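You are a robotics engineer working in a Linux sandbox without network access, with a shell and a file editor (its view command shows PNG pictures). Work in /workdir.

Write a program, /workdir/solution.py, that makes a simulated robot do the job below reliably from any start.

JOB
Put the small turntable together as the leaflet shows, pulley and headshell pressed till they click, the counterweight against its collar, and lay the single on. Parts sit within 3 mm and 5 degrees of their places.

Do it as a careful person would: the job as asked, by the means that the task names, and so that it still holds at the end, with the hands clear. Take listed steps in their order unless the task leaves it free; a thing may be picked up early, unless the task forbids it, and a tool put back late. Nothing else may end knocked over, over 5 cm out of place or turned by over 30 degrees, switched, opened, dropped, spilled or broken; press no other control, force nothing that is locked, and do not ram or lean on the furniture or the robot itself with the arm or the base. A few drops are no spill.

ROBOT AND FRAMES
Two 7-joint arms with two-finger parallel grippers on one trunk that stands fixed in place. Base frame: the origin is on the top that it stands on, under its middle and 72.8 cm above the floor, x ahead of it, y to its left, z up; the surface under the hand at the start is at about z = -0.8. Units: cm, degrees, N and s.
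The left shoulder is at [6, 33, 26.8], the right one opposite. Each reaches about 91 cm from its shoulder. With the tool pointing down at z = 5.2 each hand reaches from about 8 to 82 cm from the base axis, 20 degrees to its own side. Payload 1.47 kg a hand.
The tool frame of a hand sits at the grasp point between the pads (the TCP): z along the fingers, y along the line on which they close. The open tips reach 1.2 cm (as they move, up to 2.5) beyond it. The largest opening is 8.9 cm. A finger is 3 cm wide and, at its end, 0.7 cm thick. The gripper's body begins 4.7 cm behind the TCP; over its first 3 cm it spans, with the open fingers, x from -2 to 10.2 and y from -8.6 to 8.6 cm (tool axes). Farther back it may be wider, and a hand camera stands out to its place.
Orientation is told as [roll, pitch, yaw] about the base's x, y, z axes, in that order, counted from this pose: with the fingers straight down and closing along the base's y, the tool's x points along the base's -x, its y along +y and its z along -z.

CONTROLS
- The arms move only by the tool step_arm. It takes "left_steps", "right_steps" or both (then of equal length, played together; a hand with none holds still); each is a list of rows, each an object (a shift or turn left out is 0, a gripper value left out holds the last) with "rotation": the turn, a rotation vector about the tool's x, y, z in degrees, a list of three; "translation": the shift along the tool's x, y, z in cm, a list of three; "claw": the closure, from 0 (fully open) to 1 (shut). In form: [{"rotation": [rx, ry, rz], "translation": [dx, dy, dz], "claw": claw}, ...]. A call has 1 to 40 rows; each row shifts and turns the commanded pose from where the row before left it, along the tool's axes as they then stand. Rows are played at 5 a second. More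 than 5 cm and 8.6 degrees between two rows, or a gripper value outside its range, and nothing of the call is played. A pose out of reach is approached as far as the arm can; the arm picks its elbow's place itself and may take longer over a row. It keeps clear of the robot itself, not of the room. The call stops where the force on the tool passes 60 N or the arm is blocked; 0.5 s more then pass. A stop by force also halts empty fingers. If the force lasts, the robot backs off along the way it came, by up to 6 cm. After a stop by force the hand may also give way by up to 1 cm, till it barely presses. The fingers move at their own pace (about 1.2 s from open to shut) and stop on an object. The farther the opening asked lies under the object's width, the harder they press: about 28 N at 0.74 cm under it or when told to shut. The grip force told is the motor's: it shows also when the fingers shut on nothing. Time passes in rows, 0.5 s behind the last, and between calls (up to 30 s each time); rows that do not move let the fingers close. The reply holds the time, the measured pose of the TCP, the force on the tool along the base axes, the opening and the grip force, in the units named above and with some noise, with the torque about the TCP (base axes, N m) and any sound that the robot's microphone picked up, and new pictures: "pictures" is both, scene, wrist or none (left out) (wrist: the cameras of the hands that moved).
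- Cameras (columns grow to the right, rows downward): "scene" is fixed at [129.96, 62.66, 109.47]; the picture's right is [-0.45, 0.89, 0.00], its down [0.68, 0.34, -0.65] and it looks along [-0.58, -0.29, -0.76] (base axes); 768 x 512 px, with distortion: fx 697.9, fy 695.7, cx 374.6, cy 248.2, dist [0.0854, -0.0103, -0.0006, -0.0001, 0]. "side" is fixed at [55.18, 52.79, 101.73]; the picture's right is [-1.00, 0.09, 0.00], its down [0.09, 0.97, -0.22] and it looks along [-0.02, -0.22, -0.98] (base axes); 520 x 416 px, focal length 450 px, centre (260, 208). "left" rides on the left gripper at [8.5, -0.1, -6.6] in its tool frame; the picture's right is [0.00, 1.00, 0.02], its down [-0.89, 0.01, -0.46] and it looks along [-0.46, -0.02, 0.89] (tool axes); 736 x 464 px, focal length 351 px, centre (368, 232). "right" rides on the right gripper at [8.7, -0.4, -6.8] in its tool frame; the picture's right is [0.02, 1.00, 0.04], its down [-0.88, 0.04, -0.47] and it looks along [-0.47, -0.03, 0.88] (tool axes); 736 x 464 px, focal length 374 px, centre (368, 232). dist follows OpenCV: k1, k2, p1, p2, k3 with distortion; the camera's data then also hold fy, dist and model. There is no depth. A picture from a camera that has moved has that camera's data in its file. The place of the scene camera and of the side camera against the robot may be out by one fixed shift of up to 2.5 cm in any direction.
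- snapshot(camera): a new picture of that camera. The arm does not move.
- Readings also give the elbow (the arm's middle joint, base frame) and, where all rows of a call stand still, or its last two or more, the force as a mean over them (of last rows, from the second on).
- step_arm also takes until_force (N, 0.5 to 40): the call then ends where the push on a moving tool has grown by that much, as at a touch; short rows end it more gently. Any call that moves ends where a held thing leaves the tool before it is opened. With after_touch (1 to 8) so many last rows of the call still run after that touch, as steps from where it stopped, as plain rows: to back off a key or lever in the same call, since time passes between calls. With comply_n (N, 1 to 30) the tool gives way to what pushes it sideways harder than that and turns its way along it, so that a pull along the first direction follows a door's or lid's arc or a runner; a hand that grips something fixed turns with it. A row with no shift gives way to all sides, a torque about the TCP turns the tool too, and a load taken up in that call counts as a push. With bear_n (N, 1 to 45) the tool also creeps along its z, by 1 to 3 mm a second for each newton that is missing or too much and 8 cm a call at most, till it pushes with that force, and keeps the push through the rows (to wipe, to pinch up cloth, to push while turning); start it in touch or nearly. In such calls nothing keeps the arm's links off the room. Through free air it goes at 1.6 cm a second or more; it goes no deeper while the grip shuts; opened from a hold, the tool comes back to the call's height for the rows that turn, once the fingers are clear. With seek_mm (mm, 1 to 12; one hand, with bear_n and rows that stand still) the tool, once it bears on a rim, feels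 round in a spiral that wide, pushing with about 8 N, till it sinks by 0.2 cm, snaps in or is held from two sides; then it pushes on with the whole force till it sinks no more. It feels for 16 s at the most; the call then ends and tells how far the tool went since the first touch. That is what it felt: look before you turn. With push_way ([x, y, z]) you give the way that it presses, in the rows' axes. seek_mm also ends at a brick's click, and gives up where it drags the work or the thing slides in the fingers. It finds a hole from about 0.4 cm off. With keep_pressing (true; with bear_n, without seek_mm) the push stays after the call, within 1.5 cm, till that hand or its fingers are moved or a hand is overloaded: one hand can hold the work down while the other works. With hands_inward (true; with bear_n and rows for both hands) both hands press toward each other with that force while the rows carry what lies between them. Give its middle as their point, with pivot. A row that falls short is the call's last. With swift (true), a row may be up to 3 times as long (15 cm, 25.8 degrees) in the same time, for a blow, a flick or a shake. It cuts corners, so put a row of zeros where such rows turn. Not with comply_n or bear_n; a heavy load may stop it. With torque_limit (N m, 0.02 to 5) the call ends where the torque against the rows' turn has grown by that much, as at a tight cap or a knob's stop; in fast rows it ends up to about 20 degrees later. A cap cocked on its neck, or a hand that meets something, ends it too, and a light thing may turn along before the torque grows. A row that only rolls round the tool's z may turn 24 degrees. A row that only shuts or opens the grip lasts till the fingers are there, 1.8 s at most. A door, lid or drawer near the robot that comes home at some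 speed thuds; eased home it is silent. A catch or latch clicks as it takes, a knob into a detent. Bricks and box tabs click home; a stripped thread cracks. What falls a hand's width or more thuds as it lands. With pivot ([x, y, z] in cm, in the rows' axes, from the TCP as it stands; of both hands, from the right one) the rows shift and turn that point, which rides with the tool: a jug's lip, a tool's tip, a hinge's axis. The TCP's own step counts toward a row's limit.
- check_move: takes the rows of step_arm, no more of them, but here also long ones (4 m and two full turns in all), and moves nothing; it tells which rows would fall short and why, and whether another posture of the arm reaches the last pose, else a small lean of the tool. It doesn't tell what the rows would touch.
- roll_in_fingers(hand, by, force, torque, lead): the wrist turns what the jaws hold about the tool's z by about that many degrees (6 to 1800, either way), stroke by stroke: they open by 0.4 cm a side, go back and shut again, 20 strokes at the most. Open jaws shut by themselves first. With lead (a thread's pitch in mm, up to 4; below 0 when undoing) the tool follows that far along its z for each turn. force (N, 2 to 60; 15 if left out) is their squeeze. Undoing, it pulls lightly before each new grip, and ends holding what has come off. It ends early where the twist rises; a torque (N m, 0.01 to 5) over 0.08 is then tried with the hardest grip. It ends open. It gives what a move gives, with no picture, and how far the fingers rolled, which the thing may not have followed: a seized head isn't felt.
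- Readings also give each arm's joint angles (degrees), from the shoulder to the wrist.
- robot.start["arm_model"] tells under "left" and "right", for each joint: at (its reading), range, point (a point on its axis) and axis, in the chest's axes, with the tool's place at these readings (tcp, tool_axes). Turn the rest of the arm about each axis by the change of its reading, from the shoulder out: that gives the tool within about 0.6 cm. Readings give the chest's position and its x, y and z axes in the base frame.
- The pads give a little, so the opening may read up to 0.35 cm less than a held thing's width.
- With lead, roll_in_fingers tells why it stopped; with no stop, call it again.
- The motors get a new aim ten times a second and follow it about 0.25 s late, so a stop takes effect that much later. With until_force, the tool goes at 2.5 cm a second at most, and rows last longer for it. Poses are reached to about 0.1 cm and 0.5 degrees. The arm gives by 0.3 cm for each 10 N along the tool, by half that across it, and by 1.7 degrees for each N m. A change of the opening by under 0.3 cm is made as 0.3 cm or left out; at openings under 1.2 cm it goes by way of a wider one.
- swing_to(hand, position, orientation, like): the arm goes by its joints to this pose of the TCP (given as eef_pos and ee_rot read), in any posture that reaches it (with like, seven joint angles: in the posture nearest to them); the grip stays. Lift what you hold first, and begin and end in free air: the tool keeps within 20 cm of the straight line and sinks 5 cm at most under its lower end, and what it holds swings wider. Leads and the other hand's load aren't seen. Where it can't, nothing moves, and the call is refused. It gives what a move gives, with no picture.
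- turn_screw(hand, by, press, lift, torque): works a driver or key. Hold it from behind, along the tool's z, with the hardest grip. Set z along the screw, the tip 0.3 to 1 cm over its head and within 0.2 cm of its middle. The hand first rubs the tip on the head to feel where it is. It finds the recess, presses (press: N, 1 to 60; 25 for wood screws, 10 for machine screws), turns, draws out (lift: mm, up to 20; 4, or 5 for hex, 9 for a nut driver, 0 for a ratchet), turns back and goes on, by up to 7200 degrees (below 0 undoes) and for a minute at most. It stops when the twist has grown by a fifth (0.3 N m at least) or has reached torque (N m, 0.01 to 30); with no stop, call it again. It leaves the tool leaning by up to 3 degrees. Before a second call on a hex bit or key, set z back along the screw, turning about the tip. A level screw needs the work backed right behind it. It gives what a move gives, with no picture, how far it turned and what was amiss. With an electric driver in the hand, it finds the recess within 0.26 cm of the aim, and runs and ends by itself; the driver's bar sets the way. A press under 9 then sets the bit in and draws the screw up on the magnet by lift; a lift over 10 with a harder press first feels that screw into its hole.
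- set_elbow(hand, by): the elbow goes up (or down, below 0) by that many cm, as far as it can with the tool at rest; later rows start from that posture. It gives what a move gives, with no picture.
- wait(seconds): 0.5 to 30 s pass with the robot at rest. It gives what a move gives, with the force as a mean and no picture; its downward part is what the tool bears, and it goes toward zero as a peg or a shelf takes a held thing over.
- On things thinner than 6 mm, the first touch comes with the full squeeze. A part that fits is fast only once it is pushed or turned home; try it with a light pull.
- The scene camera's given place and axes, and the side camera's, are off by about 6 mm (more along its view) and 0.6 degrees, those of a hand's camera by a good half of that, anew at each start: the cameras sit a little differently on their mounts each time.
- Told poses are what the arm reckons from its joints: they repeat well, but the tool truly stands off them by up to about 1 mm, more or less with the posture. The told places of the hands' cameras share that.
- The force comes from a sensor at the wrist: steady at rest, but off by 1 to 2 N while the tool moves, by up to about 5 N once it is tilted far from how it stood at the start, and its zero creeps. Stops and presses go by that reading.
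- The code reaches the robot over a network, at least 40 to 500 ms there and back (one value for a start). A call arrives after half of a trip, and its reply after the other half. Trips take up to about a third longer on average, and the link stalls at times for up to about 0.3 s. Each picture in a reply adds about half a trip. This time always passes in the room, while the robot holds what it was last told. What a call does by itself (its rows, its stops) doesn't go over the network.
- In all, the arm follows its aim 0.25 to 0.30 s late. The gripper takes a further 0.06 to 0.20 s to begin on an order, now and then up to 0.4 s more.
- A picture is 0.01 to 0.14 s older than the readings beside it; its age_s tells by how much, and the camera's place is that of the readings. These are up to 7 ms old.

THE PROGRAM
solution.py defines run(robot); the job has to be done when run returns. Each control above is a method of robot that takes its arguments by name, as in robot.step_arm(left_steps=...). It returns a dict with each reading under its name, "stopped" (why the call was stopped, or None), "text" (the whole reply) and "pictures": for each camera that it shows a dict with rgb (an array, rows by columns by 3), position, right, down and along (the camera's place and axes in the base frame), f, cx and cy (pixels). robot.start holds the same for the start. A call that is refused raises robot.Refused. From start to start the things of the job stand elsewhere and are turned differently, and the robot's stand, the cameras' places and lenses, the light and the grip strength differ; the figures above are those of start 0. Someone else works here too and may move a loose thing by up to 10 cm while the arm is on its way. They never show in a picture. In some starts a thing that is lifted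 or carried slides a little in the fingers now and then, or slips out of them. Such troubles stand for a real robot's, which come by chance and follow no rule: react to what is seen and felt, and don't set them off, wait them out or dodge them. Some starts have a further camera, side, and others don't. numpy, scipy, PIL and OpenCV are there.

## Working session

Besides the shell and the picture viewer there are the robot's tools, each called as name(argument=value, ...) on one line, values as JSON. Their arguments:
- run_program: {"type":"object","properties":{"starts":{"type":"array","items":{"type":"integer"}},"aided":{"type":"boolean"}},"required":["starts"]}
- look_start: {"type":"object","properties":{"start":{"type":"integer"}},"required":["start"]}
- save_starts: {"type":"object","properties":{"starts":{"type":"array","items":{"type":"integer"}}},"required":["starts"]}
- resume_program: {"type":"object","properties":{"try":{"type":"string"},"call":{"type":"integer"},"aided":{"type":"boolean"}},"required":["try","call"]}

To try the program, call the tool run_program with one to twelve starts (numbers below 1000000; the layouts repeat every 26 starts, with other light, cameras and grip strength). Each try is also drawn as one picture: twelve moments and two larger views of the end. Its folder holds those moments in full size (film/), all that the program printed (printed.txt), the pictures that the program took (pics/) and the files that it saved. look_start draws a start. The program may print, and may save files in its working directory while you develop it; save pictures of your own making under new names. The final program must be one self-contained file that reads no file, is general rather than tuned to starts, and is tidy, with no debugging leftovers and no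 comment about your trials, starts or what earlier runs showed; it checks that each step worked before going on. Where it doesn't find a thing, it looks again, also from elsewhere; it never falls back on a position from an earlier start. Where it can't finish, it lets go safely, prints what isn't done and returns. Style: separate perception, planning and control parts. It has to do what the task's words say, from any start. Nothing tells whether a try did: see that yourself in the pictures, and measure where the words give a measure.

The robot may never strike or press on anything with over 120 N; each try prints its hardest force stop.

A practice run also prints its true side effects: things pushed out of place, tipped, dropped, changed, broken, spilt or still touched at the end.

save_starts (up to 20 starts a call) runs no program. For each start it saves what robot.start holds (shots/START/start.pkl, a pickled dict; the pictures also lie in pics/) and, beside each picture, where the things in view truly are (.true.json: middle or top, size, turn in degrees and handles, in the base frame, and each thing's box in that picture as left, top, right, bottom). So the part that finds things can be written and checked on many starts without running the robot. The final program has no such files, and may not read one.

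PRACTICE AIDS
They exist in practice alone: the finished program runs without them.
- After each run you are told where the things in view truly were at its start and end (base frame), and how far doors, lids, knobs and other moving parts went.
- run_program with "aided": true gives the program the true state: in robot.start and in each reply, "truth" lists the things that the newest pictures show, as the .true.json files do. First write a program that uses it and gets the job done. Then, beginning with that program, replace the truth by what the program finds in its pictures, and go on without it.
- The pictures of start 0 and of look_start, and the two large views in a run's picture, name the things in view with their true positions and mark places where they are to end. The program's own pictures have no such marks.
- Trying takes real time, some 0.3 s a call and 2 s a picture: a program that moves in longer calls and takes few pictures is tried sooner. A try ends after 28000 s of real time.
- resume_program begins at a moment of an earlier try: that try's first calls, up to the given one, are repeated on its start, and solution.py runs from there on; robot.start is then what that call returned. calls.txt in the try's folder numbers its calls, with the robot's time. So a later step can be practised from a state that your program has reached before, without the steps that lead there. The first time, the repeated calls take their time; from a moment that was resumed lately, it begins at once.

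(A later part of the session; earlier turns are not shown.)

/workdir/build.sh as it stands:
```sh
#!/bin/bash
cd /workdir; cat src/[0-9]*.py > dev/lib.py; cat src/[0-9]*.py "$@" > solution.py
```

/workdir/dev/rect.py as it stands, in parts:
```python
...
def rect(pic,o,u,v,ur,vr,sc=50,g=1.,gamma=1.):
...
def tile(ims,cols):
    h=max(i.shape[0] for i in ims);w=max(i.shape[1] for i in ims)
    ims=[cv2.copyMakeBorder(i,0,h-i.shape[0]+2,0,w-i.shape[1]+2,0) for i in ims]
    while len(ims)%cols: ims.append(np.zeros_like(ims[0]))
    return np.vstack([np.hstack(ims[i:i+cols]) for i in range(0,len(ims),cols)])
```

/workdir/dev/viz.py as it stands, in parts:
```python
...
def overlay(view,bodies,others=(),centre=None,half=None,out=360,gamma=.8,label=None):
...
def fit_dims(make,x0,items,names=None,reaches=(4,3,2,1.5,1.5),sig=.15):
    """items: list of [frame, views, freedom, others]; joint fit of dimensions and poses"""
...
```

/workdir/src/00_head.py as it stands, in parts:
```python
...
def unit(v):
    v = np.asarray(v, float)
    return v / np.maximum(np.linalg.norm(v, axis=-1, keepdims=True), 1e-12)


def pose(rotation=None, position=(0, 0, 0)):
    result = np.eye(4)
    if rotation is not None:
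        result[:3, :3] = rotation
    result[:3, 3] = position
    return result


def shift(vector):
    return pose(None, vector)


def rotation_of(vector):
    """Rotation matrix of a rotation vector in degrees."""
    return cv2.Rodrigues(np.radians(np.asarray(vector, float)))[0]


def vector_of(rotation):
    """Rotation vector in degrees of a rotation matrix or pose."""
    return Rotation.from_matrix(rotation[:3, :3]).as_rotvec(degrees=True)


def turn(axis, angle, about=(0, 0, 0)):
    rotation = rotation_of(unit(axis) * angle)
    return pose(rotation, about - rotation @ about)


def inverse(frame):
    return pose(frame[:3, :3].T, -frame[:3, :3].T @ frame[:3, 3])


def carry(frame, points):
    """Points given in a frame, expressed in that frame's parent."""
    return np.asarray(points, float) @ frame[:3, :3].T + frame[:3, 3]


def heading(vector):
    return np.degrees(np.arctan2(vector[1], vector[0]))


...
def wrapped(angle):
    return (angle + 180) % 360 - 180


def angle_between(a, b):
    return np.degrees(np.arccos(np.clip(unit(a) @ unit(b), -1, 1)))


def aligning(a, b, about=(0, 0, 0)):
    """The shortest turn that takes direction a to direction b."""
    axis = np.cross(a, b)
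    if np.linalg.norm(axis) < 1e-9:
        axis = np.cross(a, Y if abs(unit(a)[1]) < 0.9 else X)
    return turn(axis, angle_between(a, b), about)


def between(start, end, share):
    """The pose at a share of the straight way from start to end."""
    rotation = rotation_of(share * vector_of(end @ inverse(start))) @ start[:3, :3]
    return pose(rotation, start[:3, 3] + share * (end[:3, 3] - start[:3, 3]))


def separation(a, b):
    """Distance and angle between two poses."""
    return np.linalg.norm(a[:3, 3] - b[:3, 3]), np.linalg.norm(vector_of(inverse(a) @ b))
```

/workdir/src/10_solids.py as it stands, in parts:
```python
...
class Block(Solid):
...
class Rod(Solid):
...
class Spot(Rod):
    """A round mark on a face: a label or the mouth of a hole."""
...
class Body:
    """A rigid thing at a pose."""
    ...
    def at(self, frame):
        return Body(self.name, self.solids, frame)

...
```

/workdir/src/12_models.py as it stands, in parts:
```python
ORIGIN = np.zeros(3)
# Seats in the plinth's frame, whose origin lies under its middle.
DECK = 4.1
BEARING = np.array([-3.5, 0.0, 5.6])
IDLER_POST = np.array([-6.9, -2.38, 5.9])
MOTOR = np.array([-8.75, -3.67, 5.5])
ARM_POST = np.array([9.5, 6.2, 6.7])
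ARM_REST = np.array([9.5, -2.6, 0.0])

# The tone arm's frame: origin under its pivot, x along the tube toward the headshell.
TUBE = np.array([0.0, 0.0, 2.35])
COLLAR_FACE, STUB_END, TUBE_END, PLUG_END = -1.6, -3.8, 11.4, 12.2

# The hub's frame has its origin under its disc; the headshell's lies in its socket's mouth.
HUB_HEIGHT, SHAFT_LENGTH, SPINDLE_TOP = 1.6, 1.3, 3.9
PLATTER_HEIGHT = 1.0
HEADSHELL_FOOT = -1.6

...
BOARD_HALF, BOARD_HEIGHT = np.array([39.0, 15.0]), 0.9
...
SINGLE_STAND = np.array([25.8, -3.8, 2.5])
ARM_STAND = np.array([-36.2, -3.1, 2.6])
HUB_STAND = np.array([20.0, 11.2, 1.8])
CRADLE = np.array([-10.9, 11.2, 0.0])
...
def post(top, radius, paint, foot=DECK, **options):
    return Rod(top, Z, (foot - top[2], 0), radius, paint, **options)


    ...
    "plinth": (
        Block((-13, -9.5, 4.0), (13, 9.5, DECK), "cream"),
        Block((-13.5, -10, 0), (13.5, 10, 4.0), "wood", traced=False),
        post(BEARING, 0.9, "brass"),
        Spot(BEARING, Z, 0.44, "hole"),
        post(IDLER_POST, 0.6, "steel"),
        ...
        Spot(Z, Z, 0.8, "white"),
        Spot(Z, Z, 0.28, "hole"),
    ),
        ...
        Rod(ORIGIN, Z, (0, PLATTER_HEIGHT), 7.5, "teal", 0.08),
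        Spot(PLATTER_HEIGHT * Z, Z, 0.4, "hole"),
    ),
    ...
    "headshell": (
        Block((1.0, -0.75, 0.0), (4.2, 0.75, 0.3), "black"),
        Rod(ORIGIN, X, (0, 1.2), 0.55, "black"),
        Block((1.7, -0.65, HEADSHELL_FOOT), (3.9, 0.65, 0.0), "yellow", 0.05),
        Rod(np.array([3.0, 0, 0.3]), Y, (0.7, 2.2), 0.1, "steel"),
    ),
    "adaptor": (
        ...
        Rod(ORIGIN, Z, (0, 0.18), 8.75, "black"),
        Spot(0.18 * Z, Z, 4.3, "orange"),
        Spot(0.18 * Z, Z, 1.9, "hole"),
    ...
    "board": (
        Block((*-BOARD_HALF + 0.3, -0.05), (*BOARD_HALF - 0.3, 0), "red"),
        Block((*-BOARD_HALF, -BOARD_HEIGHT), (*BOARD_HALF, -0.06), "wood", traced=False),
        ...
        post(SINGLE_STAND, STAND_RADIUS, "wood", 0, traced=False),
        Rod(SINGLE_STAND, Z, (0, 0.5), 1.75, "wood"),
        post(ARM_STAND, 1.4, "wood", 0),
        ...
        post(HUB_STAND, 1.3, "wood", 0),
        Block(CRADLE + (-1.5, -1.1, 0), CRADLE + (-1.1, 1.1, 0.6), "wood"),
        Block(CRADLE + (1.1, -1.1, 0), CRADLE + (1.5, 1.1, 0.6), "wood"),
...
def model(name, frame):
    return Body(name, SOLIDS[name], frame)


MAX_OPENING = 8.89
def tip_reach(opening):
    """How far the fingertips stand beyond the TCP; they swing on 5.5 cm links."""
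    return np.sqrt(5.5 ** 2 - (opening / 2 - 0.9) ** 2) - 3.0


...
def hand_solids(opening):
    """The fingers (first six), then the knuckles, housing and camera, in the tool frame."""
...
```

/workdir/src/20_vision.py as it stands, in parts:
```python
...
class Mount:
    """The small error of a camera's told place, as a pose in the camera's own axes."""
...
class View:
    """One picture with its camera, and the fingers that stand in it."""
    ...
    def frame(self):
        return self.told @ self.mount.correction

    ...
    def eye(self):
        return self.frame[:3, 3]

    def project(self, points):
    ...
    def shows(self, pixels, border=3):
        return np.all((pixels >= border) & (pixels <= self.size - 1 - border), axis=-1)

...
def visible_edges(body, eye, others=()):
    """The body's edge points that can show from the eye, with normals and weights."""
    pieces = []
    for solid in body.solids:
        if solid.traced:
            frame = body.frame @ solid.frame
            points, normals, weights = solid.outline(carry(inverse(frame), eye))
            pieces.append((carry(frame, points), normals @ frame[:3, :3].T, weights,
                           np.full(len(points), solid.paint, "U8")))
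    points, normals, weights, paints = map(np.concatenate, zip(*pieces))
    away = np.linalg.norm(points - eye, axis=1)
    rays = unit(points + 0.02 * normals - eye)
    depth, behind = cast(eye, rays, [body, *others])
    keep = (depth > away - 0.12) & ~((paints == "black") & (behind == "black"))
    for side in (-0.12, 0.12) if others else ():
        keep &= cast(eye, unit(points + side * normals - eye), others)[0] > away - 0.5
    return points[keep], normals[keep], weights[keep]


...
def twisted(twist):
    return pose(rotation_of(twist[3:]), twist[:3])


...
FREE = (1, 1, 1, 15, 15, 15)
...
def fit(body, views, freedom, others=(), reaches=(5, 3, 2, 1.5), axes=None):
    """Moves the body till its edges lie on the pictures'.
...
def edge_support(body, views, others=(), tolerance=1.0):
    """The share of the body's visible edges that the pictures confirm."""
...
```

View /workdir/pics/a.png

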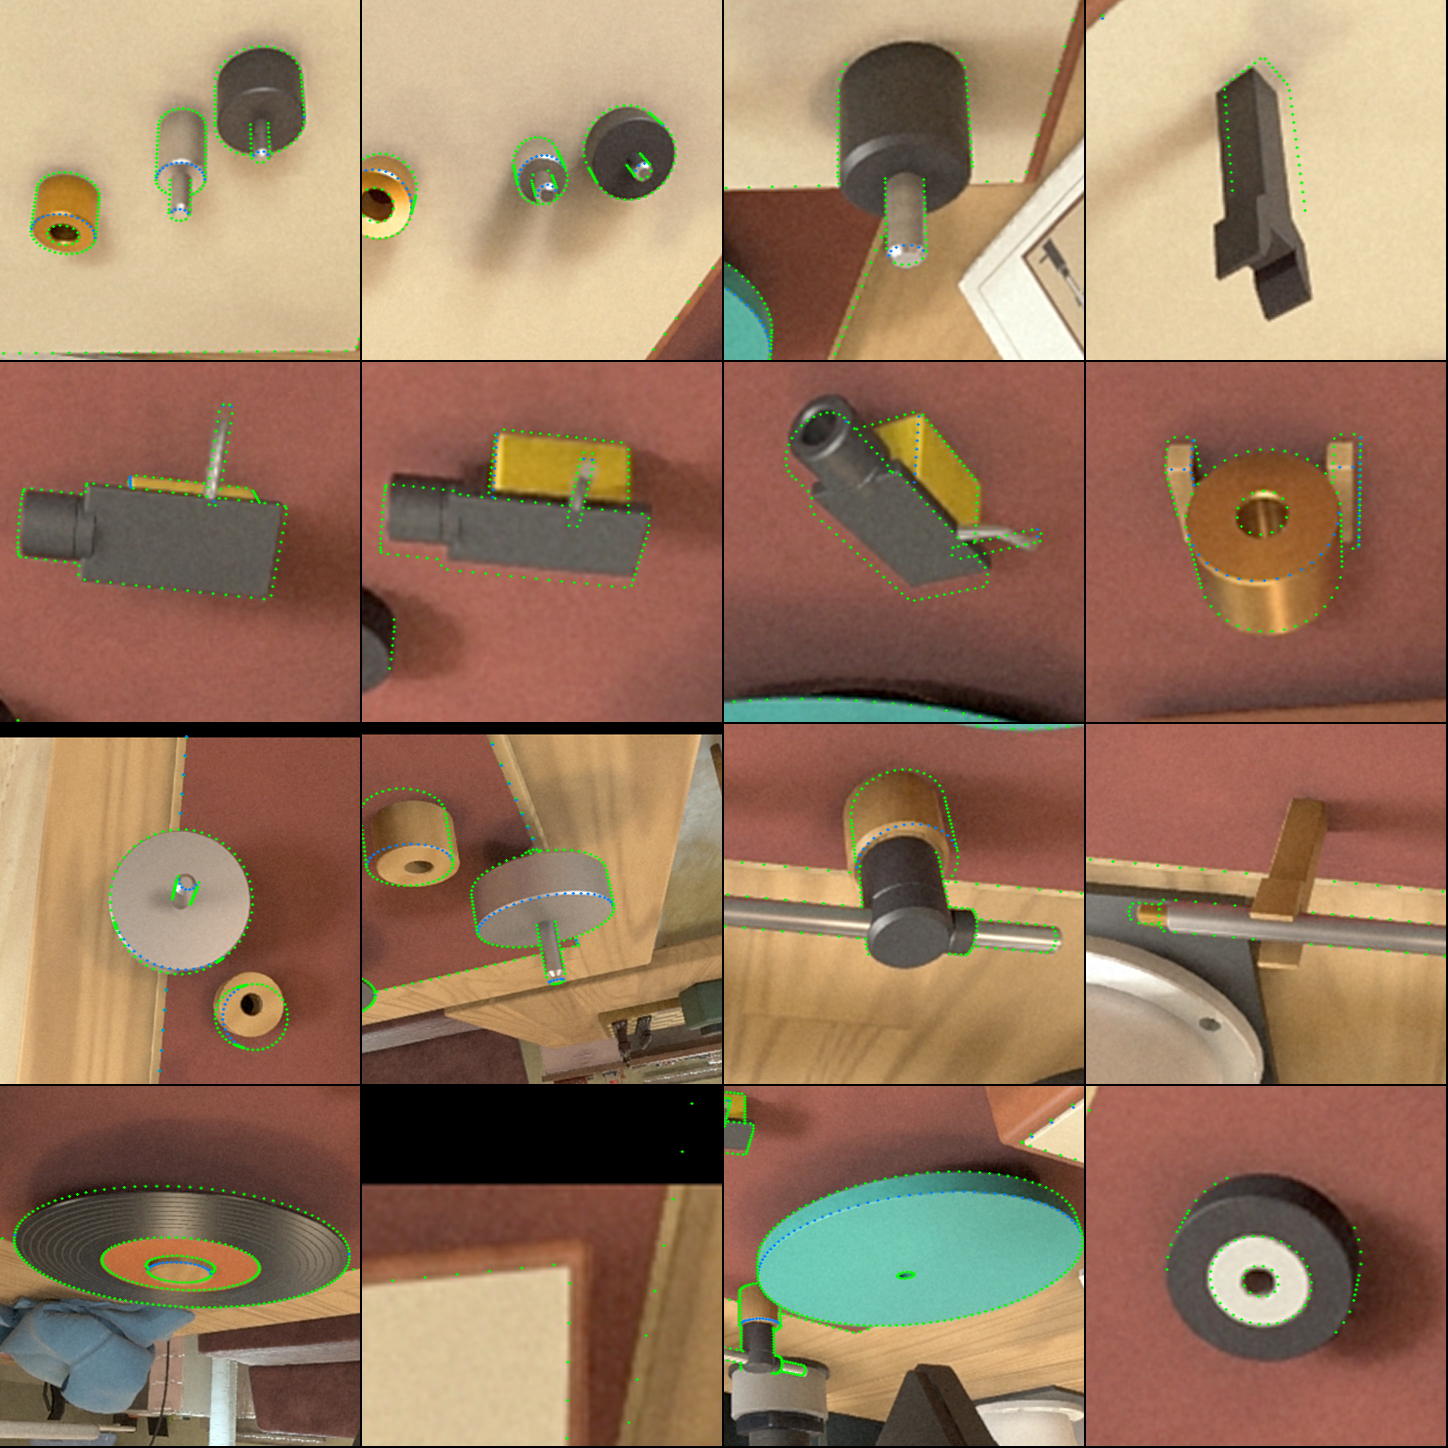

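```bash
cd /workdir && python3 - <<'E'
import re
s=open('src/20_vision.py').read()
s=s.replace('''                           np.full(len(points), solid.paint, "U8")))
    points, normals, weights, paints = map(np.concatenate, zip(*pieces))
    away = np.linalg.norm(points - eye, axis=1)
    rays = unit(points + 0.02 * normals - eye)''','''                           np.full(len(points), solid.paint, "U8"),
                           np.full((len(points), 1), 0.02 + 0.45 * solid.bevel)))
    points, normals, weights, paints, nudges = map(np.concatenate, zip(*pieces))
    away = np.linalg.norm(points - eye, axis=1)
    rays = unit(points + nudges * normals - eye)''')
open('src/20_vision.py','w').write(s)
E
./build.sh
cat > /tmp/a.py <<'E'
import sys;sys.path.insert(0,'dev')
from viz import *
Ll=pickle.load(open('runs/004_start1/log.pkl','rb'))[0]
m=Mount();V=[View(l[1],m,[Body('f',hand_solids(l[5])[:6],pose(l[3],l[2]))]) for l in Ll][:26]
m.correction,F=pickle.load(open('dev/geo1b.pkl','rb'))
B={n:model(n,f) for n,f in F.items()}
A=np.array
def oth(n): return [b for k,b in B.items() if k!=n]
def near(n,d=30): return [v for v in V if np.linalg.norm(v.eye-B[n].middle)<d and v.shows(v.project(B[n].middle))]
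def plinth(hx,hy,bx,by,br,bz,bh,ix,iy,ir,iz,ip,it,mx,my,mr,mz,mp,mt,ax,ay,ar,az,ap,at,fx,fy,fa,fb):
    return (Block((-hx,-hy,4.0),(hx,hy,4.1),'cream'),post(A([bx,by,bz]),br,'brass'),Spot((bx,by,bz),Z,bh,'hole'),post(A([ix,iy,iz]),ir,'steel'),post(A([ix,iy,it]),ip,'steel',5,bevel=.12),post(A([mx,my,mz]),mr,'black'),post(A([mx,my,mt]),mp,'steel',5,bevel=.1),post(A([ax,ay,az]),ar,'black',3.95,bevel=.15),post(A([ax,ay,at]),ap,'steel',5,bevel=.15),Block((fx-fa,fy-fb,4.1),(fx+fa,fy+fb,8),'black'),Block((fx-.9,fy-fb,7.9),(fx+.9,fy+fb,9.8),'black',traced=False))
it=[[F['plinth'],V[:11],FREE,oth('plinth')]]
fit_dims(plinth,[13,9.5,-3.5,0,.9,5.6,.44,-6.9,-2.38,.6,5.9,.25,7,-8.75,-3.67,1,5.5,.2,6.5,9.5,6.2,1.4,6.7,.4,8.6,9.5,-2.8,.4,.5],it);print(it[0][0])
def arm(r,h,tz,tr,te,pr,pe,cr,cf,sr,se):
    T=A([0,0,tz]);return (Rod(ORIGIN,Z,(0,h),r,'black',.1),Rod(T,X,(0,te),tr,'steel'),Rod(T,X,(11,pe),pr,'brass',.1),Rod(T,X,(cf,0),cr,'black'),Rod(T,X,(se,0),sr,'steel',.1))
it=[[F['tone arm'],near('tone arm'),FREE,oth('tone arm')]]
fit_dims(arm,[1.1,3,2.35,.4,11.4,.25,12.2,.6,-1.6,.35,-3.8],it);print(it[0][0])
def hub(r,h,sr,st): return (Rod(ORIGIN,Z,(0,h),r,'steel',.08),Rod(ORIGIN,Z,(1,st),sr,'steel',.2))
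it=[[F['hub'],near('hub'),FREE,oth('hub')]];fit_dims(hub,[2.6,1.5,.35,3.7],it);print(it[0][0])
def hs(r,x0,x1,w,z0,z1,cx0,cx1,cw,cz,lx):
    return (Block((x0,-w,z0),(x1,w,z1),'black'),Rod(ORIGIN,X,(0,1.2),r,'black'),Block((cx0,-cw,cz),(cx1,cw,z0),'yellow',.05),Rod(A([lx,0,.5]),Y,(1.4,2.2),.1,'steel'))
it=[[shift((0,0,-.25))@F['headshell'],near('headshell',25),FREE,oth('headshell')]];x=fit_dims(hs,[.55,1,4.2,.8,0,.3,1.7,3.9,.65,-1.35,3],it,reaches=(6,4,3,2,2,1.5));print(it[0][0])
h=Body('h',hs(*x),it[0][0])
def cyl(r,h,hr): return (Rod(ORIGIN,Z,(0,h),r,'steel',.08),Spot(h*Z,Z,hr,'hole'))
for n,x0 in [('adaptor',[1.85,1.4,.39]),('platter',[7.5,1,.4]),('idler',[1.5,1,.28]),('idler',[1.5,1,.8]),('single',[8.75,.18,4.3]),('single',[8.75,.18,1.9])]:
    it=[[F[n],near(n,35),FREE,oth(n)]];print(n,end=' ');fit_dims(cyl,x0,it);print(it[0][0][:3,2:].T.ravel())
it=[[F['counterweight']@turn(X,180)@shift(-.8*Z),near('counterweight'),FREE,oth('counterweight')]];fit_dims(cyl,[1.2,1.6,.39],it)
def board(hx,hy,ax,ay,ar,ux,uy,ur,uz,cx,cy,cz,sx,sy,sr,sz):
    C=A([cx,cy,0]);return (Block((-hx,-hy,-.05),(hx,hy,0),'red'),post(A([ax,ay,2.6]),ar,'wood',0),post(A([ux,uy,uz]),ur,'wood',0),Block(C+(-1.5,-1.1,0),C+(-1.1,1.1,cz),'wood'),Block(C+(1.1,-1.1,0),C+(1.5,1.1,cz),'wood'),post(A([sx,sy,sz]),sr,'wood',2.5))
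it=[[F['board'],V,FREE,oth('board')]];fit_dims(board,[38.7,14.7,-36.2,-2.8,1.4,20.3,11.4,1.3,1.7,-10.9,11.2,.6,25.8,-3.8,1.75,3],it,reaches=(6,4,3,2,2,1.5));print(it[0][0])
ims=[overlay(V[k],[h],centre=h.middle,half=3) for k in (11,12,13,14)]
pl=F['plinth'];o=carry(pl,(9.5,-3.3,0))
ims+=[rect(V[k],o,pl[:3,0],Z,(-2,2),(7,11),90,.5,.45) for k in (6,7)]+[rect(V[10],carry(pl,(9.5,-2.3,0)),pl[:3,0],Z,(-2,2),(7,11),90,.5,.45)]
ims+=[rect(V[14],carry(h.frame,(3,0,0)),h.frame[:3,1],Z,(-1.5,2.5),(-2,2),90,.5,.6)]
cv2.imwrite('pics/a.png',tile(ims,4))
E
python3 /tmp/a.py
```

```text
{'hx': 12.983, 'hy': 9.491, 'bx': -3.515, 'by': 0.027, 'br': 0.888, 'bz': 5.483, 'bh': 0.416, 'ix': -6.921, 'iy': -2.377, 'ir': 0.58, 'iz': 5.816, 'ip': 0.246, 'it': 6.895, 'mx': -8.786, 'my': -3.666, 'mr': 0.981, 'mz': 5.457, 'mp': 0.211, 'mt': 6.479, 'ax': 9.493, 'ay': 6.216, 'ar': 1.38, 'az': 6.675, 'ap': 0.396, 'at': 8.606, 'fx': 9.568, 'fy': -2.778, 'fa': 0.509, 'fb': 0.539} med 0.32
[[-0.985  0.172  0.001 54.327]
 [-0.172 -0.985  0.001 13.247]
 [ 0.001  0.001  1.     0.393]
 [ 0.     0.     0.     1.   ]]
{'r': 1.087, 'h': 2.945, 'tz': 2.426, 'tr': 0.395, 'te': 11.254, 'pr': 0.262, 'pe': 12.064, 'cr': 0.58, 'cf': -1.578, 'sr': 0.345, 'se': -3.955} med 0.3
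[[ 0.004 -1.     0.002 18.076]
 [ 1.     0.004  0.004 15.203]
 [-0.004  0.002  1.     2.939]
 [ 0.     0.     0.     1.   ]]
{'r': 2.557, 'h': 1.508, 'sr': 0.341, 'st': 3.644} med 0.49
[[ 1.    -0.013 -0.014 78.388]
 [ 0.013  1.     0.012 32.269]
 [ 0.013 -0.012  1.     1.91 ]
 [ 0.     0.     0.     1.   ]]
{'r': 0.545, 'x0': 1.019, 'x1': 4.137, 'w': 0.781, 'z0': 0.084, 'z1': 0.324, 'cx0': 1.659, 'cx1': 3.857, 'cw': 0.7, 'cz': -1.196, 'lx': 2.992} med 0.41
[[ 0.402  0.916  0.004 31.528]
 [-0.915  0.402  0.019 29.83 ]
 [ 0.016 -0.012  1.     1.545]
 [ 0.     0.     0.     1.   ]]
adaptor {'r': 1.867, 'h': 1.414, 'hr': 0.385} med 0.26
[-0.001 -0.007  1.    56.172 29.574  0.298]
platter {'r': 7.51, 'h': 0.987, 'hr': 0.377} med 0.27
[ 0.002 -0.     1.    30.042 14.361  2.528]
idler {'r': 1.504, 'h': 0.97, 'hr': 0.248} med 0.34
[-0.     0.021  1.    26.485 29.188  0.344]
idler {'r': 1.503, 'h': 0.969, 'hr': 0.8} med 0.33
[ 0.005  0.021  1.    26.481 29.19   0.348]
single {'r': 8.713, 'h': 0.005, 'hr': 4.353} med 0.41
[ 0.001  0.003  1.    80.008 13.992  2.978]
single {'r': 8.73, 'h': 0.067, 'hr': 1.953} med 0.46
[ 0.002 -0.002  1.    80.029 13.959  2.922]
{'r': 1.209, 'h': 1.58, 'hr': 0.388} med 0.41
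{'hx': 38.626, 'hy': 14.584, 'ax': -36.204, 'ay': -2.991, 'ar': 1.384, 'ux': 20.429, 'uy': 11.19, 'ur': 1.302, 'uz': 1.618, 'cx': -10.991, 'cy': 11.081, 'cz': 0.552, 'sx': 25.616, 'sy': -3.798, 'sr': 1.794, 'sz': 3.076} med 0.42
[[ 1.     0.007  0.001 54.302]
 [-0.007  1.     0.    17.981]
 [-0.001 -0.     1.     0.281]
 [ 0.     0.     0.     1.   ]]
```

View /workdir/pics/a.png

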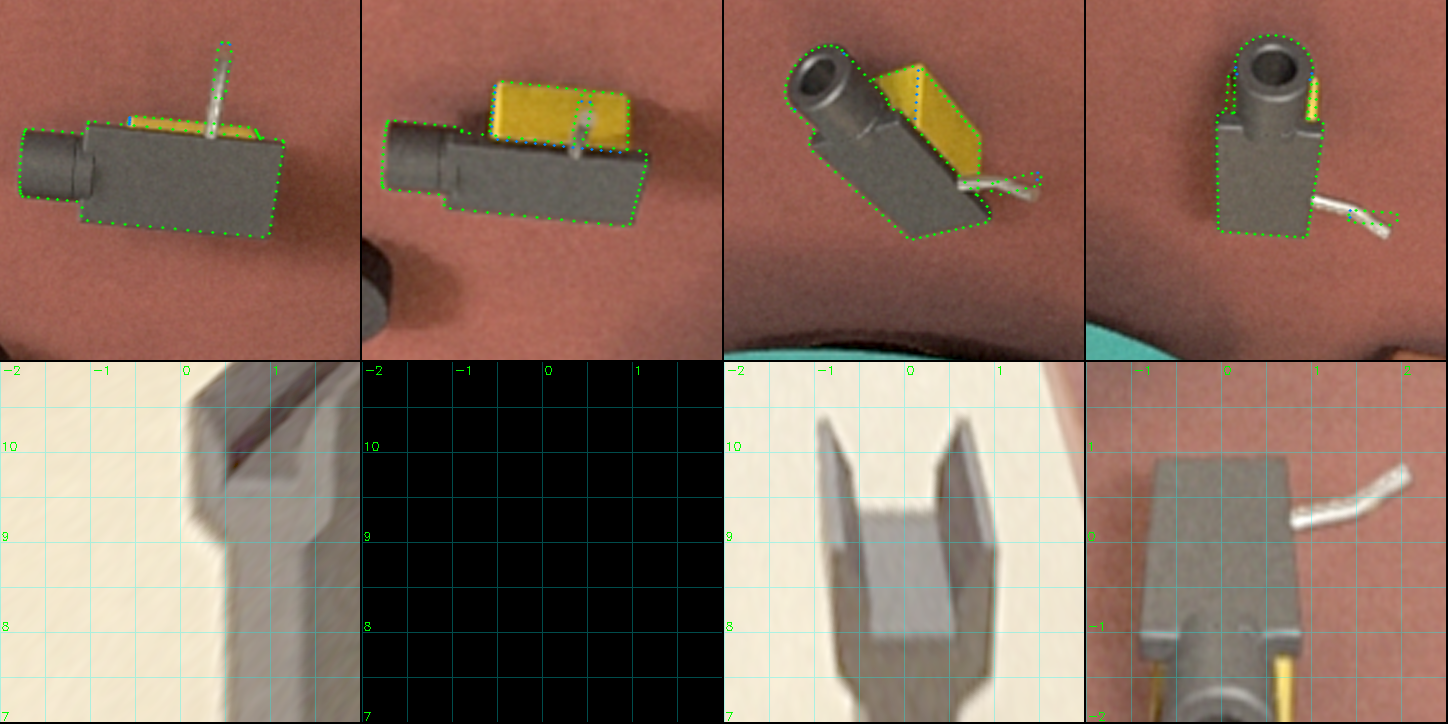

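```bash
cd /workdir && python3 - <<'E'
s=open('src/12_models.py').read()
for a,b in [('DECK = 4.1','DECK = 4.2'),('[-6.9, -2.38, 5.9]','[-6.91, -2.39, 5.9]'),('[-8.75, -3.67, 5.5]','[-8.77, -3.69, 5.6]'),('[9.5, 6.2, 6.7]','[9.5, 6.2, 6.8]'),('[9.5, -2.6, 0.0]','[9.5, -2.8, 0.0]'),
('0.0, 2.35]','0.0, 2.4]'),('-1.6, -3.8, 11.4, 12.2','-1.6, -4.0, 11.2, 12.0'),('1.6, 1.3, 3.9','1.6, 1.5, 3.7'),('HEADSHELL_FOOT = -1.6','HEADSHELL_FOOT = -1.25'),
('[-36.2, -3.1, 2.6]','[-36.2, -2.9, 2.6]'),('[20.0, 11.2, 1.8]','[20.45, 11.2, 1.6]'),('(-13, -9.5, 4.0)','(-13, -9.5, 4.1)'),('(13.5, 10, 4.0)','(13.5, 10, 4.1)'),
('Spot(BEARING, Z, 0.44','Spot(BEARING, Z, 0.43'),('Spot(Z, Z, 0.28','Spot(Z, Z, 0.26'),('Z, Z, 0.4, "hole"','Z, Z, 0.38, "hole"'),
('Block((1.0, -0.75, 0.0), (4.2, 0.75, 0.3)','Block((1.0, -0.79, 0.07), (4.16, 0.79, 0.33)'),('Block((1.7, -0.65, HEADSHELL_FOOT), (3.9, 0.65, 0.0)','Block((1.68, -0.7, HEADSHELL_FOOT), (3.88, 0.7, 0.07)'),
('        Rod(np.array([3.0, 0, 0.3]), Y, (0.7, 2.2), 0.1, "steel"),\n','        Rod(np.array([3.0, 0.75, 0.22]), unit((0, 0.75, 0.16)), (0, 0.8), 0.11, "steel"),\n        Rod(np.array([3.0, 1.5, 0.38]), unit((0, 0.6, 0.42)), (0, 0.75), 0.11, "steel"),\n'),
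('Z, 4.3, "orange"','Z, 4.33, "orange"'),('+ 0.3, -0.05), (*BOARD_HALF - 0.3','+ 0.4, -0.05), (*BOARD_HALF - 0.4'),('(0, 0.5), 1.75','(0, 0.6), 1.8'),('1.1, 0.6), "wood"','1.1, 0.55), "wood"')]:
    assert a in s,a
    s=s.replace(a,b)
open('src/12_models.py','w').write(s)
E
cat > src/40_kinematics.py <<'E'
# ======================================================================================
# Planning: postures, clearances, routes and grasps
# ======================================================================================


def tool_pose(position, camera_side, lean=0.0):
    """The tool pointing down, its camera toward a heading and its wrist leaning that way."""
    return shift(position) @ turn(Z, camera_side) @ turn(Y, lean) @ turn(X, 180)


class Chain:
    """One arm's kinematics. Postures keep the elbow up: the third joint stays at zero."""

    MOVING = [0, 1, 3, 4, 5, 6]

    def __init__(self, start, hand):
        arm = start["arm_model"][hand]
        chest = pose(np.transpose(start["chest axes"]), start["chest position"])
        self.readings, self.limits = np.array(arm["at"]), np.array(arm["range"])
        self.points = carry(chest, arm["point"])
        self.axes = unit(np.array(arm["axis"]) @ chest[:3, :3].T)
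        self.tool = chest @ pose(np.transpose(arm["tool_axes"]), arm["tcp"])
        self.shoulder = self.points[0]

    def forward(self, joints):
        """The tool's pose, and each joint's point and axis."""
        rotation, offset, points, axes = np.eye(3), np.zeros(3), [], []
        for point, axis, angle in zip(self.points, self.axes, joints - self.readings):
            points.append(rotation @ point + offset)
            axes.append(rotation @ axis)
            rotation = rotation @ rotation_of(axis * angle)
            offset = points[-1] - rotation @ point
        return pose(rotation, offset) @ self.tool, np.array(points), np.array(axes)

    def solve(self, goal, seed):
        """Joints that reach the goal, continued from the seed; None if there are none."""
        joints = np.array(seed, float)
        for _ in range(25):
            tool, points, axes = self.forward(joints)
            twist = cv2.Rodrigues(goal[:3, :3] @ tool[:3, :3].T)[0].ravel()
            error = np.concatenate([goal[:3, 3] - tool[:3, 3], 20 * twist])
            if error @ error < 0.002:
                return joints
            jacobian = np.hstack([np.cross(axes, tool[:3, 3] - points), 20 * axes])[self.MOVING]
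            step = np.degrees(np.linalg.solve(jacobian @ jacobian.T + np.eye(6), jacobian @ error))
            joints[self.MOVING] += step * min(1, 35 / np.abs(step).max())
        return None

    def posture(self, goal):
        """The usual posture for a pose, with the wrist bent the usual way; None if out of reach."""
        azimuth = heading(goal[:3, 3] - 20 * goal[:3, 2] - self.shoulder) * self.axes[0, 2]
        for forearm in (0, 80, -80):
            seed = np.array([azimuth, 10, 0, 100, forearm, 70, 0])
            tool, _, axes = self.forward(seed)
            side = aligning(goal[:3, 2], tool[:3, 2])[:3, :3] @ goal[:3, 0]
            seed[6] = heading(side @ tool[:3, :3]) * (axes[6] @ tool[:3, 2])
            joints = self.solve(goal, seed)
            if joints is not None and self.strain(wrapped(joints)) < np.inf:
                return wrapped(joints)
        return None

    def strain(self, joints):
        """Grows near joint limits and singular postures; infinite where they are too near."""
        room = np.minimum(joints - self.limits[:, 0], self.limits[:, 1] - joints)
        elbow, wrist = joints[3], joints[5]
        if room.min() < 2 or elbow < 30 or wrist < 8:
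            return np.inf
        shortfalls = np.r_[1 - room / (20, 20, 20, 15, 50, 40, 35), 2 - elbow / 28, 1.3 - wrist / 27]
        return 2 * (np.maximum(shortfalls, 0) ** 2).sum()

    def trace(self, poses, joints):
        """The worst strain on the way through the poses, from the given joints on."""
        worst = 0.0
        for goal in poses:
            joints = self.solve(goal, joints)
            worst = np.inf if joints is None else max(worst, self.strain(joints))
            if worst == np.inf:
                break
        return worst


@lru_cache(maxsize=None)
def skin(solids):
    """Points spread over the surface of solids."""
    patches = []
    for solid in solids:
        spacing = np.clip(solid.reach / 5, 0.4, 1.3)
        counts = np.ceil(2 * solid.half / spacing).astype(int) + 1
        grid = np.array(list(product(*(np.linspace(-1, 1, n) for n in counts))))
        grid = grid[np.abs(grid).max(1) == 1]
        if isinstance(solid, Rod):
            grid[:, :2] = unit(grid[:, :2]) * np.abs(grid[:, :2]).max(1, keepdims=True)
        patches.append(carry(solid.frame, grid * solid.half))
    return np.concatenate(patches)


def hand_skin(opening):
    return skin(hand_solids(round(opening, 1)))


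class Obstacles:
    """The solids that the hand and its load have to keep off."""

    def __init__(self, bodies):
        placed = [(solid, body.frame @ solid.frame) for body in bodies for solid in body.solids
                  if not isinstance(solid, Spot)]
        self.solids = [(solid, inverse(frame)) for solid, frame in placed]
        self.centres = np.array([frame[:3, 3] for _, frame in placed])
        self.extents = np.array([np.abs(frame[:3, :3]) @ solid.half for solid, frame in placed])

    def gaps(self, points, enough):
        """The distance from the points to each solid, cut off at enough."""
        low, high = points.min(0) - enough, points.max(0) + enough
        near = np.all((self.centres + self.extents > low) & (self.centres - self.extents < high), 1)
        gaps = np.full(len(self.solids), float(enough))
        for index in np.flatnonzero(near):
            solid, unframe = self.solids[index]
            gaps[index] = min(enough, solid.distance(carry(unframe, points)).min())
        return gaps

    def crowding(self, points, poses):
        """Grows as points that ride through the poses come near things; infinite if they touch."""
        gaps = np.min([self.gaps(carry(frame, points), 0.8) for frame in poses], axis=0)
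        return np.inf if gaps.min() < 0.03 else 3 * ((1 - gaps / 0.8) ** 2).sum()


def spaced(corners, pace, spin):
    """Poses along the corners that speed up and slow down, at most pace and spin apart."""
    lengths = [max(np.divide(separation(a, b), (pace, spin))) + 1e-9
               for a, b in zip(corners, corners[1:])]
    marks = np.r_[0, np.cumsum(lengths)]
    speeds = np.array([1 / 3])
    while speeds.sum() < marks[-1]:
        ramp = np.arange(1, len(speeds) + 2) / 3
        speeds = np.minimum(1, np.minimum(ramp, ramp[::-1]))
    places = np.interp(np.cumsum(speeds) / speeds.sum() * marks[-1], marks, range(len(corners)))
    legs = np.minimum(places.astype(int), len(corners) - 2)
    return [between(corners[leg], corners[leg + 1], at - leg) for leg, at in zip(legs, places)]


def sweeps(start, goal):
    """Ways from one pose to another: turning about the vertical the short way, then the long."""
    x, y, z, w = Rotation.from_matrix((goal @ inverse(start))[:3, :3]).as_quat()
    short = wrapped(2 * heading((w, z)))
    tilted = turn(Z, -short, goal[:3, 3]) @ goal
    for angle in (short, short - 360 * np.sign(short)):
        distance, tilt = separation(start, tilted)
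        shares = np.linspace(0, 1, 2 + int(max(distance / 2.5, (abs(angle) + tilt) / 10)))
        for early in (0, 1, -1):
            poses = []
            for share in shares:
                lead = early * min(share, 1 - share)
                frame = turn(Z, (share + lead) * angle) @ between(start, tilted, share - lead)
                poses.append(pose(frame[:3, :3], between(start, goal, share)[:3, 3]))
            yield poses


def plan_route(chain, joints, start, goal, riders, obstacles):
    """Corner poses of a way to the goal, raised till the riding points clear everything."""
    margin = 1.5
    needed = np.min([obstacles.gaps(carry(end, riders), margin) for end in (start, goal)], 0) - 0.1
    best, best_cost = None, np.inf
    for sweep in sweeps(start, goal):
        lowest = min(start[2, 3], goal[2, 3])
        for height in lowest + np.array([0, 2, 4, 7, 10, 14, 19, 25]):
            poses = [shift(max(height - frame[2, 3], 0) * Z) @ frame for frame in sweep]
            if all((obstacles.gaps(carry(f, riders), margin) >= needed).all() for f in poses):
                strain = chain.trace([*poses[1:], goal], joints)
                if strain + len(poses) / 10 < best_cost:
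                    best, best_cost = [start, *poses, goal], strain + len(poses) / 10
                if strain < 1.5:
                    return best
    return best


E
cat > src/45_grasps.py <<'E'
@dataclass
class Grasp:
    """The tool's pose in a part's frame, the part's width there and how awkward it is."""

    tool: np.ndarray
    width: float
    cost: float = 0.0


def pinch(point, camera_side, lean, width, floor, aside=0.0):
    """A grasp round a point from above whose lowest finger corner comes down to floor."""
    tilt = np.radians(lean)
    aside = aside or np.clip(lean / 30, -0.8, 0.8)
    depth = (point[2] - floor - 1.5 * abs(np.sin(tilt)) + aside * np.sin(tilt)) / np.cos(tilt)
    depth = min(depth, 2.0)
    tool = tool_pose(point, camera_side, lean) @ shift((-aside, 0, depth - tip_reach(width)))
    return Grasp(tool, width, (lean / 30) ** 2 + 4 * max(0.45 - depth, 0))


def round_grasps(width, height, floor, leans=(0, -12, -22, -32, 15)):
    """Grasps across an upright round part, from all sides."""
    return [pinch(height / 2 * Z, side, lean, width, floor)
            for side, lean in product(range(0, 360, 15), leans)]


def counterweight_grasps():
    """Grasps across its round side with the face that leads, -z, at the fingers' edge."""
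    lying = turn(Y, 90)
    grasps = [pinch(ORIGIN, 0, 0, 2.4, floor, 0.45) for floor in (-0.53, -0.95)]
    return [Grasp(lying @ grasp.tool, grasp.width, cost) for grasp, cost in zip(grasps, (2, 0))]


def rim_grasp(radius, thickness, bite):
    """The fingers over and under a disc's rim, the tool level and pointing along the disc's x."""
    grip = np.array([bite - radius - tip_reach(thickness), 0, thickness / 2])
    return [Grasp(pose(np.column_stack([up * Y, up * Z, X]), grip), thickness) for up in (1, -1)]


@dataclass
class Fitting:
    """How one part goes on: onto what, where there, which way (own axes) and how far."""

    name: str
    carrier: str
    seat: np.ndarray
    way: np.ndarray
    travel: float
    grasps: list
    round: bool = True
    clicks: bool = False
    by_rim: bool = False


FITTINGS = (
    Fitting("pulley", "plinth", shift(MOTOR), -Z, 1.0, round_grasps(1.4, 1.4, 0.25), clicks=True),
    Fitting("idler", "plinth", shift(IDLER_POST), -Z, 1.1, round_grasps(3.0, 1.0, 0.13)),
    Fitting("hub", "plinth", shift(BEARING), -Z, SHAFT_LENGTH,
            round_grasps(5.2, HUB_HEIGHT, -0.7, (0, -12, -22, -32, -45, 15, 30, 45))),
    Fitting("platter", "hub", shift(HUB_HEIGHT * Z), -Z, SPINDLE_TOP - HUB_HEIGHT,
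            rim_grasp(7.5, PLATTER_HEIGHT, 2.3), by_rim=True),
    Fitting("tone arm", "plinth", shift(ARM_POST) @ turn(Z, -90), -Z, 1.9,
            [pinch(1.9 * Z, 0, lean, 2.2, 0.4) for lean in (0, -10, -20, -30, 15)], round=False),
    Fitting("counterweight", "tone arm", shift(TUBE + (COLLAR_FACE - 0.8) * X) @ turn(Y, -90), -Z,
            COLLAR_FACE - STUB_END, counterweight_grasps()),
    Fitting("headshell", "tone arm", shift(TUBE + TUBE_END * X), -X, PLUG_END - TUBE_END,
            [pinch(np.array([1.2, 0, 0.2]), 180, 0, 1.6, -1.0)], round=False, clicks=True),
    Fitting("adaptor", "hub", shift((HUB_HEIGHT + PLATTER_HEIGHT) * Z), -Z, 1.1,
            round_grasps(3.7, 1.4, 0.2)),
    Fitting("single", "adaptor", pose(), -Z, 1.4, rim_grasp(8.75, 0.18, 1.1), by_rim=True),
)


E
cat > src/60_arm.py <<'E'
# ======================================================================================
# Control: the arms
# ======================================================================================


class Setback(Exception):
    """A step did not go as planned."""


class Arm:
    """One arm with its gripper and camera. It keeps track of the pose last commanded."""

    POINTING_DOWN = np.diag([-1.0, 1.0, -1.0])
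    ROWS_PER_CALL = 40

    def __init__(self, robot, hand):
        self.robot, self.hand = robot, hand
        self.chain, self.mount = Chain(robot.start, hand), Mount()
        self.clicks = 0
        self._read(robot.start)
        self.aim = self.tool

    def _read(self, reply):
        angles = Rotation.from_euler("xyz", reply[f"{self.hand}_ee_rot"], degrees=True)
        self.tool = pose(angles.as_matrix() @ self.POINTING_DOWN, reply[f"{self.hand}_eef_pos"])
        self.joints = np.array(reply[f"{self.hand}_joint angles"])
        self.opening = float(np.clip(reply[f"{self.hand}_width"], 0, MAX_OPENING))
        self.force = np.array(reply.get(f"{self.hand}_mean force")
                              or reply[f"{self.hand}_contact_force"])
        self.stopped = reply["stopped"]
        self.clicks += "click" in reply["text"]

    def _play(self, rows, **options):
        self._read(self.robot.step_arm(**{f"{self.hand}_steps": rows}, **options))

    def follow(self, poses, **options):
        """Moves through the poses, one a row. Tells whether nothing stopped it."""
        for first in range(0, len(poses), self.ROWS_PER_CALL):
            rows = []
            for goal in poses[first:first + self.ROWS_PER_CALL]:
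                step, self.aim = inverse(self.aim) @ goal, goal
                rows.append({"translation": step[:3, 3].tolist(),
                             "rotation": vector_of(step).tolist()})
            self._play(rows, **options)
            if self.stopped:
                self.aim = self.tool
                return False
        return True

    def move(self, *corners, pace=4.0, spin=8.0, **options):
        return self.follow(spaced([self.aim, *corners], pace, spin), **options)

    def settle(self, goal, way=Z, tolerance=0.04):
        """Goes to the goal and corrects till the tool lies on the line through it along way."""
        self.move(goal, pace=1.5)
        for _ in range(4):
            miss = np.cross(self.tool[:3, 3] - goal[:3, 3], way)
            if np.linalg.norm(miss) < tolerance:
                break
            self.aim = between(self.aim, self.tool, 0.7)
            self.move(goal)

    def swing(self, goal, joints):
        """Goes to the goal by the joints, into the given posture."""
        angles = Rotation.from_matrix(goal[:3, :3] @ self.POINTING_DOWN).as_euler("xyz", True)
        self._read(self.robot.swing_to(hand=self.hand, position=goal[:3, 3].tolist(),
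                                       orientation=angles.tolist(), like=joints.tolist()))
        self.aim = self.tool if self.stopped else goal

    def open_to(self, opening):
        self._play([{"claw": float(np.clip(1 - opening / MAX_OPENING, 0, 1))}])

    def rest(self, rows=3):
        self.follow([self.aim] * rows)

    def hand_body(self):
        return Body("hand", hand_solids(round(self.opening, 1)), self.tool)

    def look(self):
        picture = self.robot.snapshot(camera=self.hand)["pictures"][self.hand]
        fingers = Body("fingers", self.hand_body().solids[:6], self.tool)
        return View(picture, self.mount, [fingers])


E
cat > dev/dbg.py <<'E'
# ---- dev helpers
import pickle, time
np.set_printoptions(precision=2,suppress=True,linewidth=200)
NAMES={'turntable plinth':'plinth','idler wheel':'idler','platter hub':'hub','teal platter':'platter','tone arm':'tone arm','counterweight':'counterweight','centre adaptor':'adaptor','vinyl single':'single','motor pulley':'pulley','headshell':'headshell','red work board':'board'}
def from_truth(things):
    B={}
    for t in things:
        n=NAMES.get(t['name'])
        if not n: continue
        c=np.array(t['centre']);y=t['yaw']
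        B[n]=model(n,shift(c)@{'plinth':turn(Z,y)@shift(-4.9*Z),'idler':shift(-.5*Z),'hub':shift(-1.1*Z),'platter':shift(-.5*Z),'tone arm':turn(Z,y-90)@shift((-4,0,-1.5)),'counterweight':turn(Z,y)@turn(X,90),
          'adaptor':shift(-.7*Z),'single':shift(-.09*Z),'pulley':shift(-.7*Z),'headshell':turn(Z,y-90)@shift((-2.1,-.7,.17)),'board':turn(Z,y+180)@shift(-2.37*Z)}[n])
    return B
class Spy:
    def __init__(s,r): s._r=r;s.start=r.start;s.Refused=r.Refused;s.n=0;s.truth={t['name']:t for t in r.start.get('truth',[])};s.last=None
    def __getattr__(s,k):
        f=getattr(s._r,k)
        def g(**kw):
            s.n+=1;o=f(**kw);s.last=o
            for t in o.get('truth') or []: s.truth[t['name']]=t
            if 'left_eef_pos' in o:
                h='right' if 'right_steps' in kw or kw.get('hand')=='right' else 'left'
                ex=[l for l in o['text'].split('\n') if not l.startswith(('left_','right_','chest','clock','right joints allow','left joints allow','truth'))]
                opts={a:b for a,b in kw.items() if a not in('left_steps','right_steps','hand','position','orientation','like')}
                print(f"  #{s.n} {o['clock']} {h[0]} {k[:5]} {len(kw.get(h+'_steps',[]))} {opts or ''} p{o[h+'_eef_pos']} r{o[h+'_ee_rot']} F{o[h+'_contact_force']} M{o[h+'_moment']} w{o[h+'_width']} g{o[h+'_grip_force']} q{[round(x) for x in o[h+'_joint angles']]}".replace(', ',','),' | '.join(ex))
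            return o
        return g
VIEWLOG=[]
_vi=View.__init__
def _vinit(s,picture,mount,fingers=()):
    _vi(s,picture,mount,fingers);s.index=len(VIEWLOG);VIEWLOG.append((picture,s))
View.__init__=_vinit
def dump_views(extra=None):
    pickle.dump(([(p,v.mount.correction,[(f.name,f.frame,round(2*abs(f.solids[0].frame[1,3])-.65,1),len(f.solids)) for f in v.fingers]) for p,v in VIEWLOG],extra),open('log.pkl','wb'))
E
cat > dev/e3.py <<'E'
def run(robot):
    robot=Spy(robot)
    try: main(robot)
    finally: dump_views()
def main(robot):
    B=from_truth(robot.start['truth'])
    L=Arm(robot,'left');R=Arm(robot,'right')
    L.mount.correction=twisted(np.array([-.28,.39,.21,.14,-.15,-.11]))
    cam=inverse(L.tool)@View(robot.start['pictures']['left'],L.mount).frame
    R.move(shift(14*Z)@R.tool,pose(R.tool[:3,:3],[25,-35,42]))
    g=tool_pose([45,35,30],0);L.swing(g,L.chain.posture(g))
    room=Body('room',(Block((-70,-70,-5),(60,40,-.9),'wood'),Block((-40,-10,0),(30,0,30),'white',frame=shift((0,-17.5,-.9))@turn(X,24))),B['board'].frame)
    def oth(*n): return [b for k,b in B.items() if k not in n]
    def travel(goal,held=None):
        riders=hand_skin(L.opening)
        if held: riders=np.r_[riders,carry(held.frame,skin(held.solids))]
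        t=time.time();r=plan_route(L.chain,L.joints,L.aim,goal,riders,Obstacles([room,*oth(held.name if held else '')]))
        if r is None: print('NO ROUTE');L.swing(goal,L.chain.posture(goal))
        else: L.move(*r[1:])
    def steep(tool,target,height):
        d=cam[:3,:3]@[0,-np.sin(np.radians(19)),np.cos(np.radians(19))];d=tool[:3,:3]@d
        e=(tool@cam)[:3,3]+height*Z;s=(target[2]-e[2])/d[2]
        return shift(height*Z+target-(e+s*d))@tool
    def cost(tool,op,obs,back):
        q=L.chain.posture(tool)
        if q is None: return np.inf
        return L.chain.trace([tool,shift(5*Z)@tool],q)+obs.crowding(hand_skin(op),[shift(back*d)@tool for d in (0,1,2.5)])+(q[6]/200)**2+(angle_between(tool[:3,2],-Z)/60)**2
    def tr(n):
        t=[v for k,v in robot.truth.items() if NAMES.get(k)==n][0];print('TRUTH',n,t['centre'],t['yaw'],t['tilt'])
    for f in FITTINGS:
        if f.by_rim or f.name=='adaptor': continue
        n=f.name;print('=====',n)
        obs=Obstacles([room,*oth(n)]);t=time.time()
        alts=[pose()]
        if n=='counterweight':
            a=B[n].up;B[n]=B[n].at(shift(B[n].position)@turn(Z,heading(a))@turn(Y,-90));alts=[pose(),turn(X,180)]
        c,i,j=min((g.cost+cost(B[n].frame@a@g.tool,g.width+1.2,obs,Z),i,j) for i,g in enumerate(f.grasps) for j,a in enumerate(alts))
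        g=f.grasps[i];B[n]=B[n].at(B[n].frame@alts[j]);print('pick cost',c,i,j,time.time()-t)
        L.open_to(max(g.width+1.2,4))
        travel(steep(B[n].frame@g.tool,B[n].middle,7));v1=L.look()
        travel(shift(3*Z)@B[n].frame@g.tool);L.open_to(g.width+1.2);v2=L.look()
        fr=(1,1,.3,2,2,0 if f.round and n!='counterweight' else 10)
        B[n]=fit(B[n],[v1,v2],fr,oth(n));print('seen',B[n].position,B[n].up,edge_support(B[n],[v1,v2],oth(n)));tr(n)
        L.settle(B[n].frame@g.tool);L.open_to(0);L.rest()
        held=B[n].at(inverse(L.tool)@B[n].frame);print('held',held.position)
        L.move(shift(4*Z)@L.aim,pace=1)
        c,s=min((cost(B[f.carrier].frame@f.seat@turn(Z,s)@g.tool,g.width+1,obs,-(B[f.carrier].frame@f.seat)[:3,:3]@f.way),s) for s in (range(0,360,10) if f.round else [0]));print('place cost',c,s)
        def goal(d): return B[f.carrier].frame@f.seat@turn(Z,s)@shift(-d*f.way)@inverse(held.frame)
        way=(B[f.carrier].frame@f.seat)[:3,:3]@f.way
        tgt=(B[f.carrier].frame@f.seat)[:3,3]
        travel(steep(goal(0),tgt,7),held);v1=L.look();v1.fingers.append(held.at(L.tool@held.frame))
        travel(goal(f.travel+1),held);v2=L.look()
        h=held.at(L.tool@held.frame);h=fit(h,[v2],(.3,.1,.05,.5,3,0 if f.round else 3),oth(n),axes=pose(L.tool[:3,:3],h.middle));print('support',edge_support(h,[v2],oth(n)))
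        held=h.at(inverse(L.tool)@h.frame);print('held',held.position,held.up);v2.fingers.append(h);print('inhand world',h.middle);tr(n)
        B[f.carrier]=fit(B[f.carrier],[v1,v2],(1,1,.3,.3,.3,3),oth(n,f.carrier));print('carrier',B[f.carrier].position,heading(B[f.carrier].frame[:3,0]))
        L.settle(goal(f.travel+.3),way);L.rest()
        L.move(goal(-.3),pace=.1,until_force=5);L.rest()
        print('left to go',(goal(0)[:3,3]-L.tool[:3,3])@way)
        if f.clicks or n=='counterweight':
            for k in range(14):
                L.move(shift(.08*way)@L.aim);print('left to go',(goal(0)[:3,3]-L.tool[:3,3])@way)
                if -L.force@way>25: break
        L.look();tr(n);tr('plinth')
        L.open_to(g.width+1);L.move(shift(5*Z)@L.aim,pace=1.5);v=L.look();tr(n)
        B[n]=B[n].at(B[f.carrier].frame@f.seat);print('seat',B[n].middle,edge_support(B[n],[v],oth(n)))
E
./build.sh dev/dbg.py dev/e3.py
```

```text
(no output)
```

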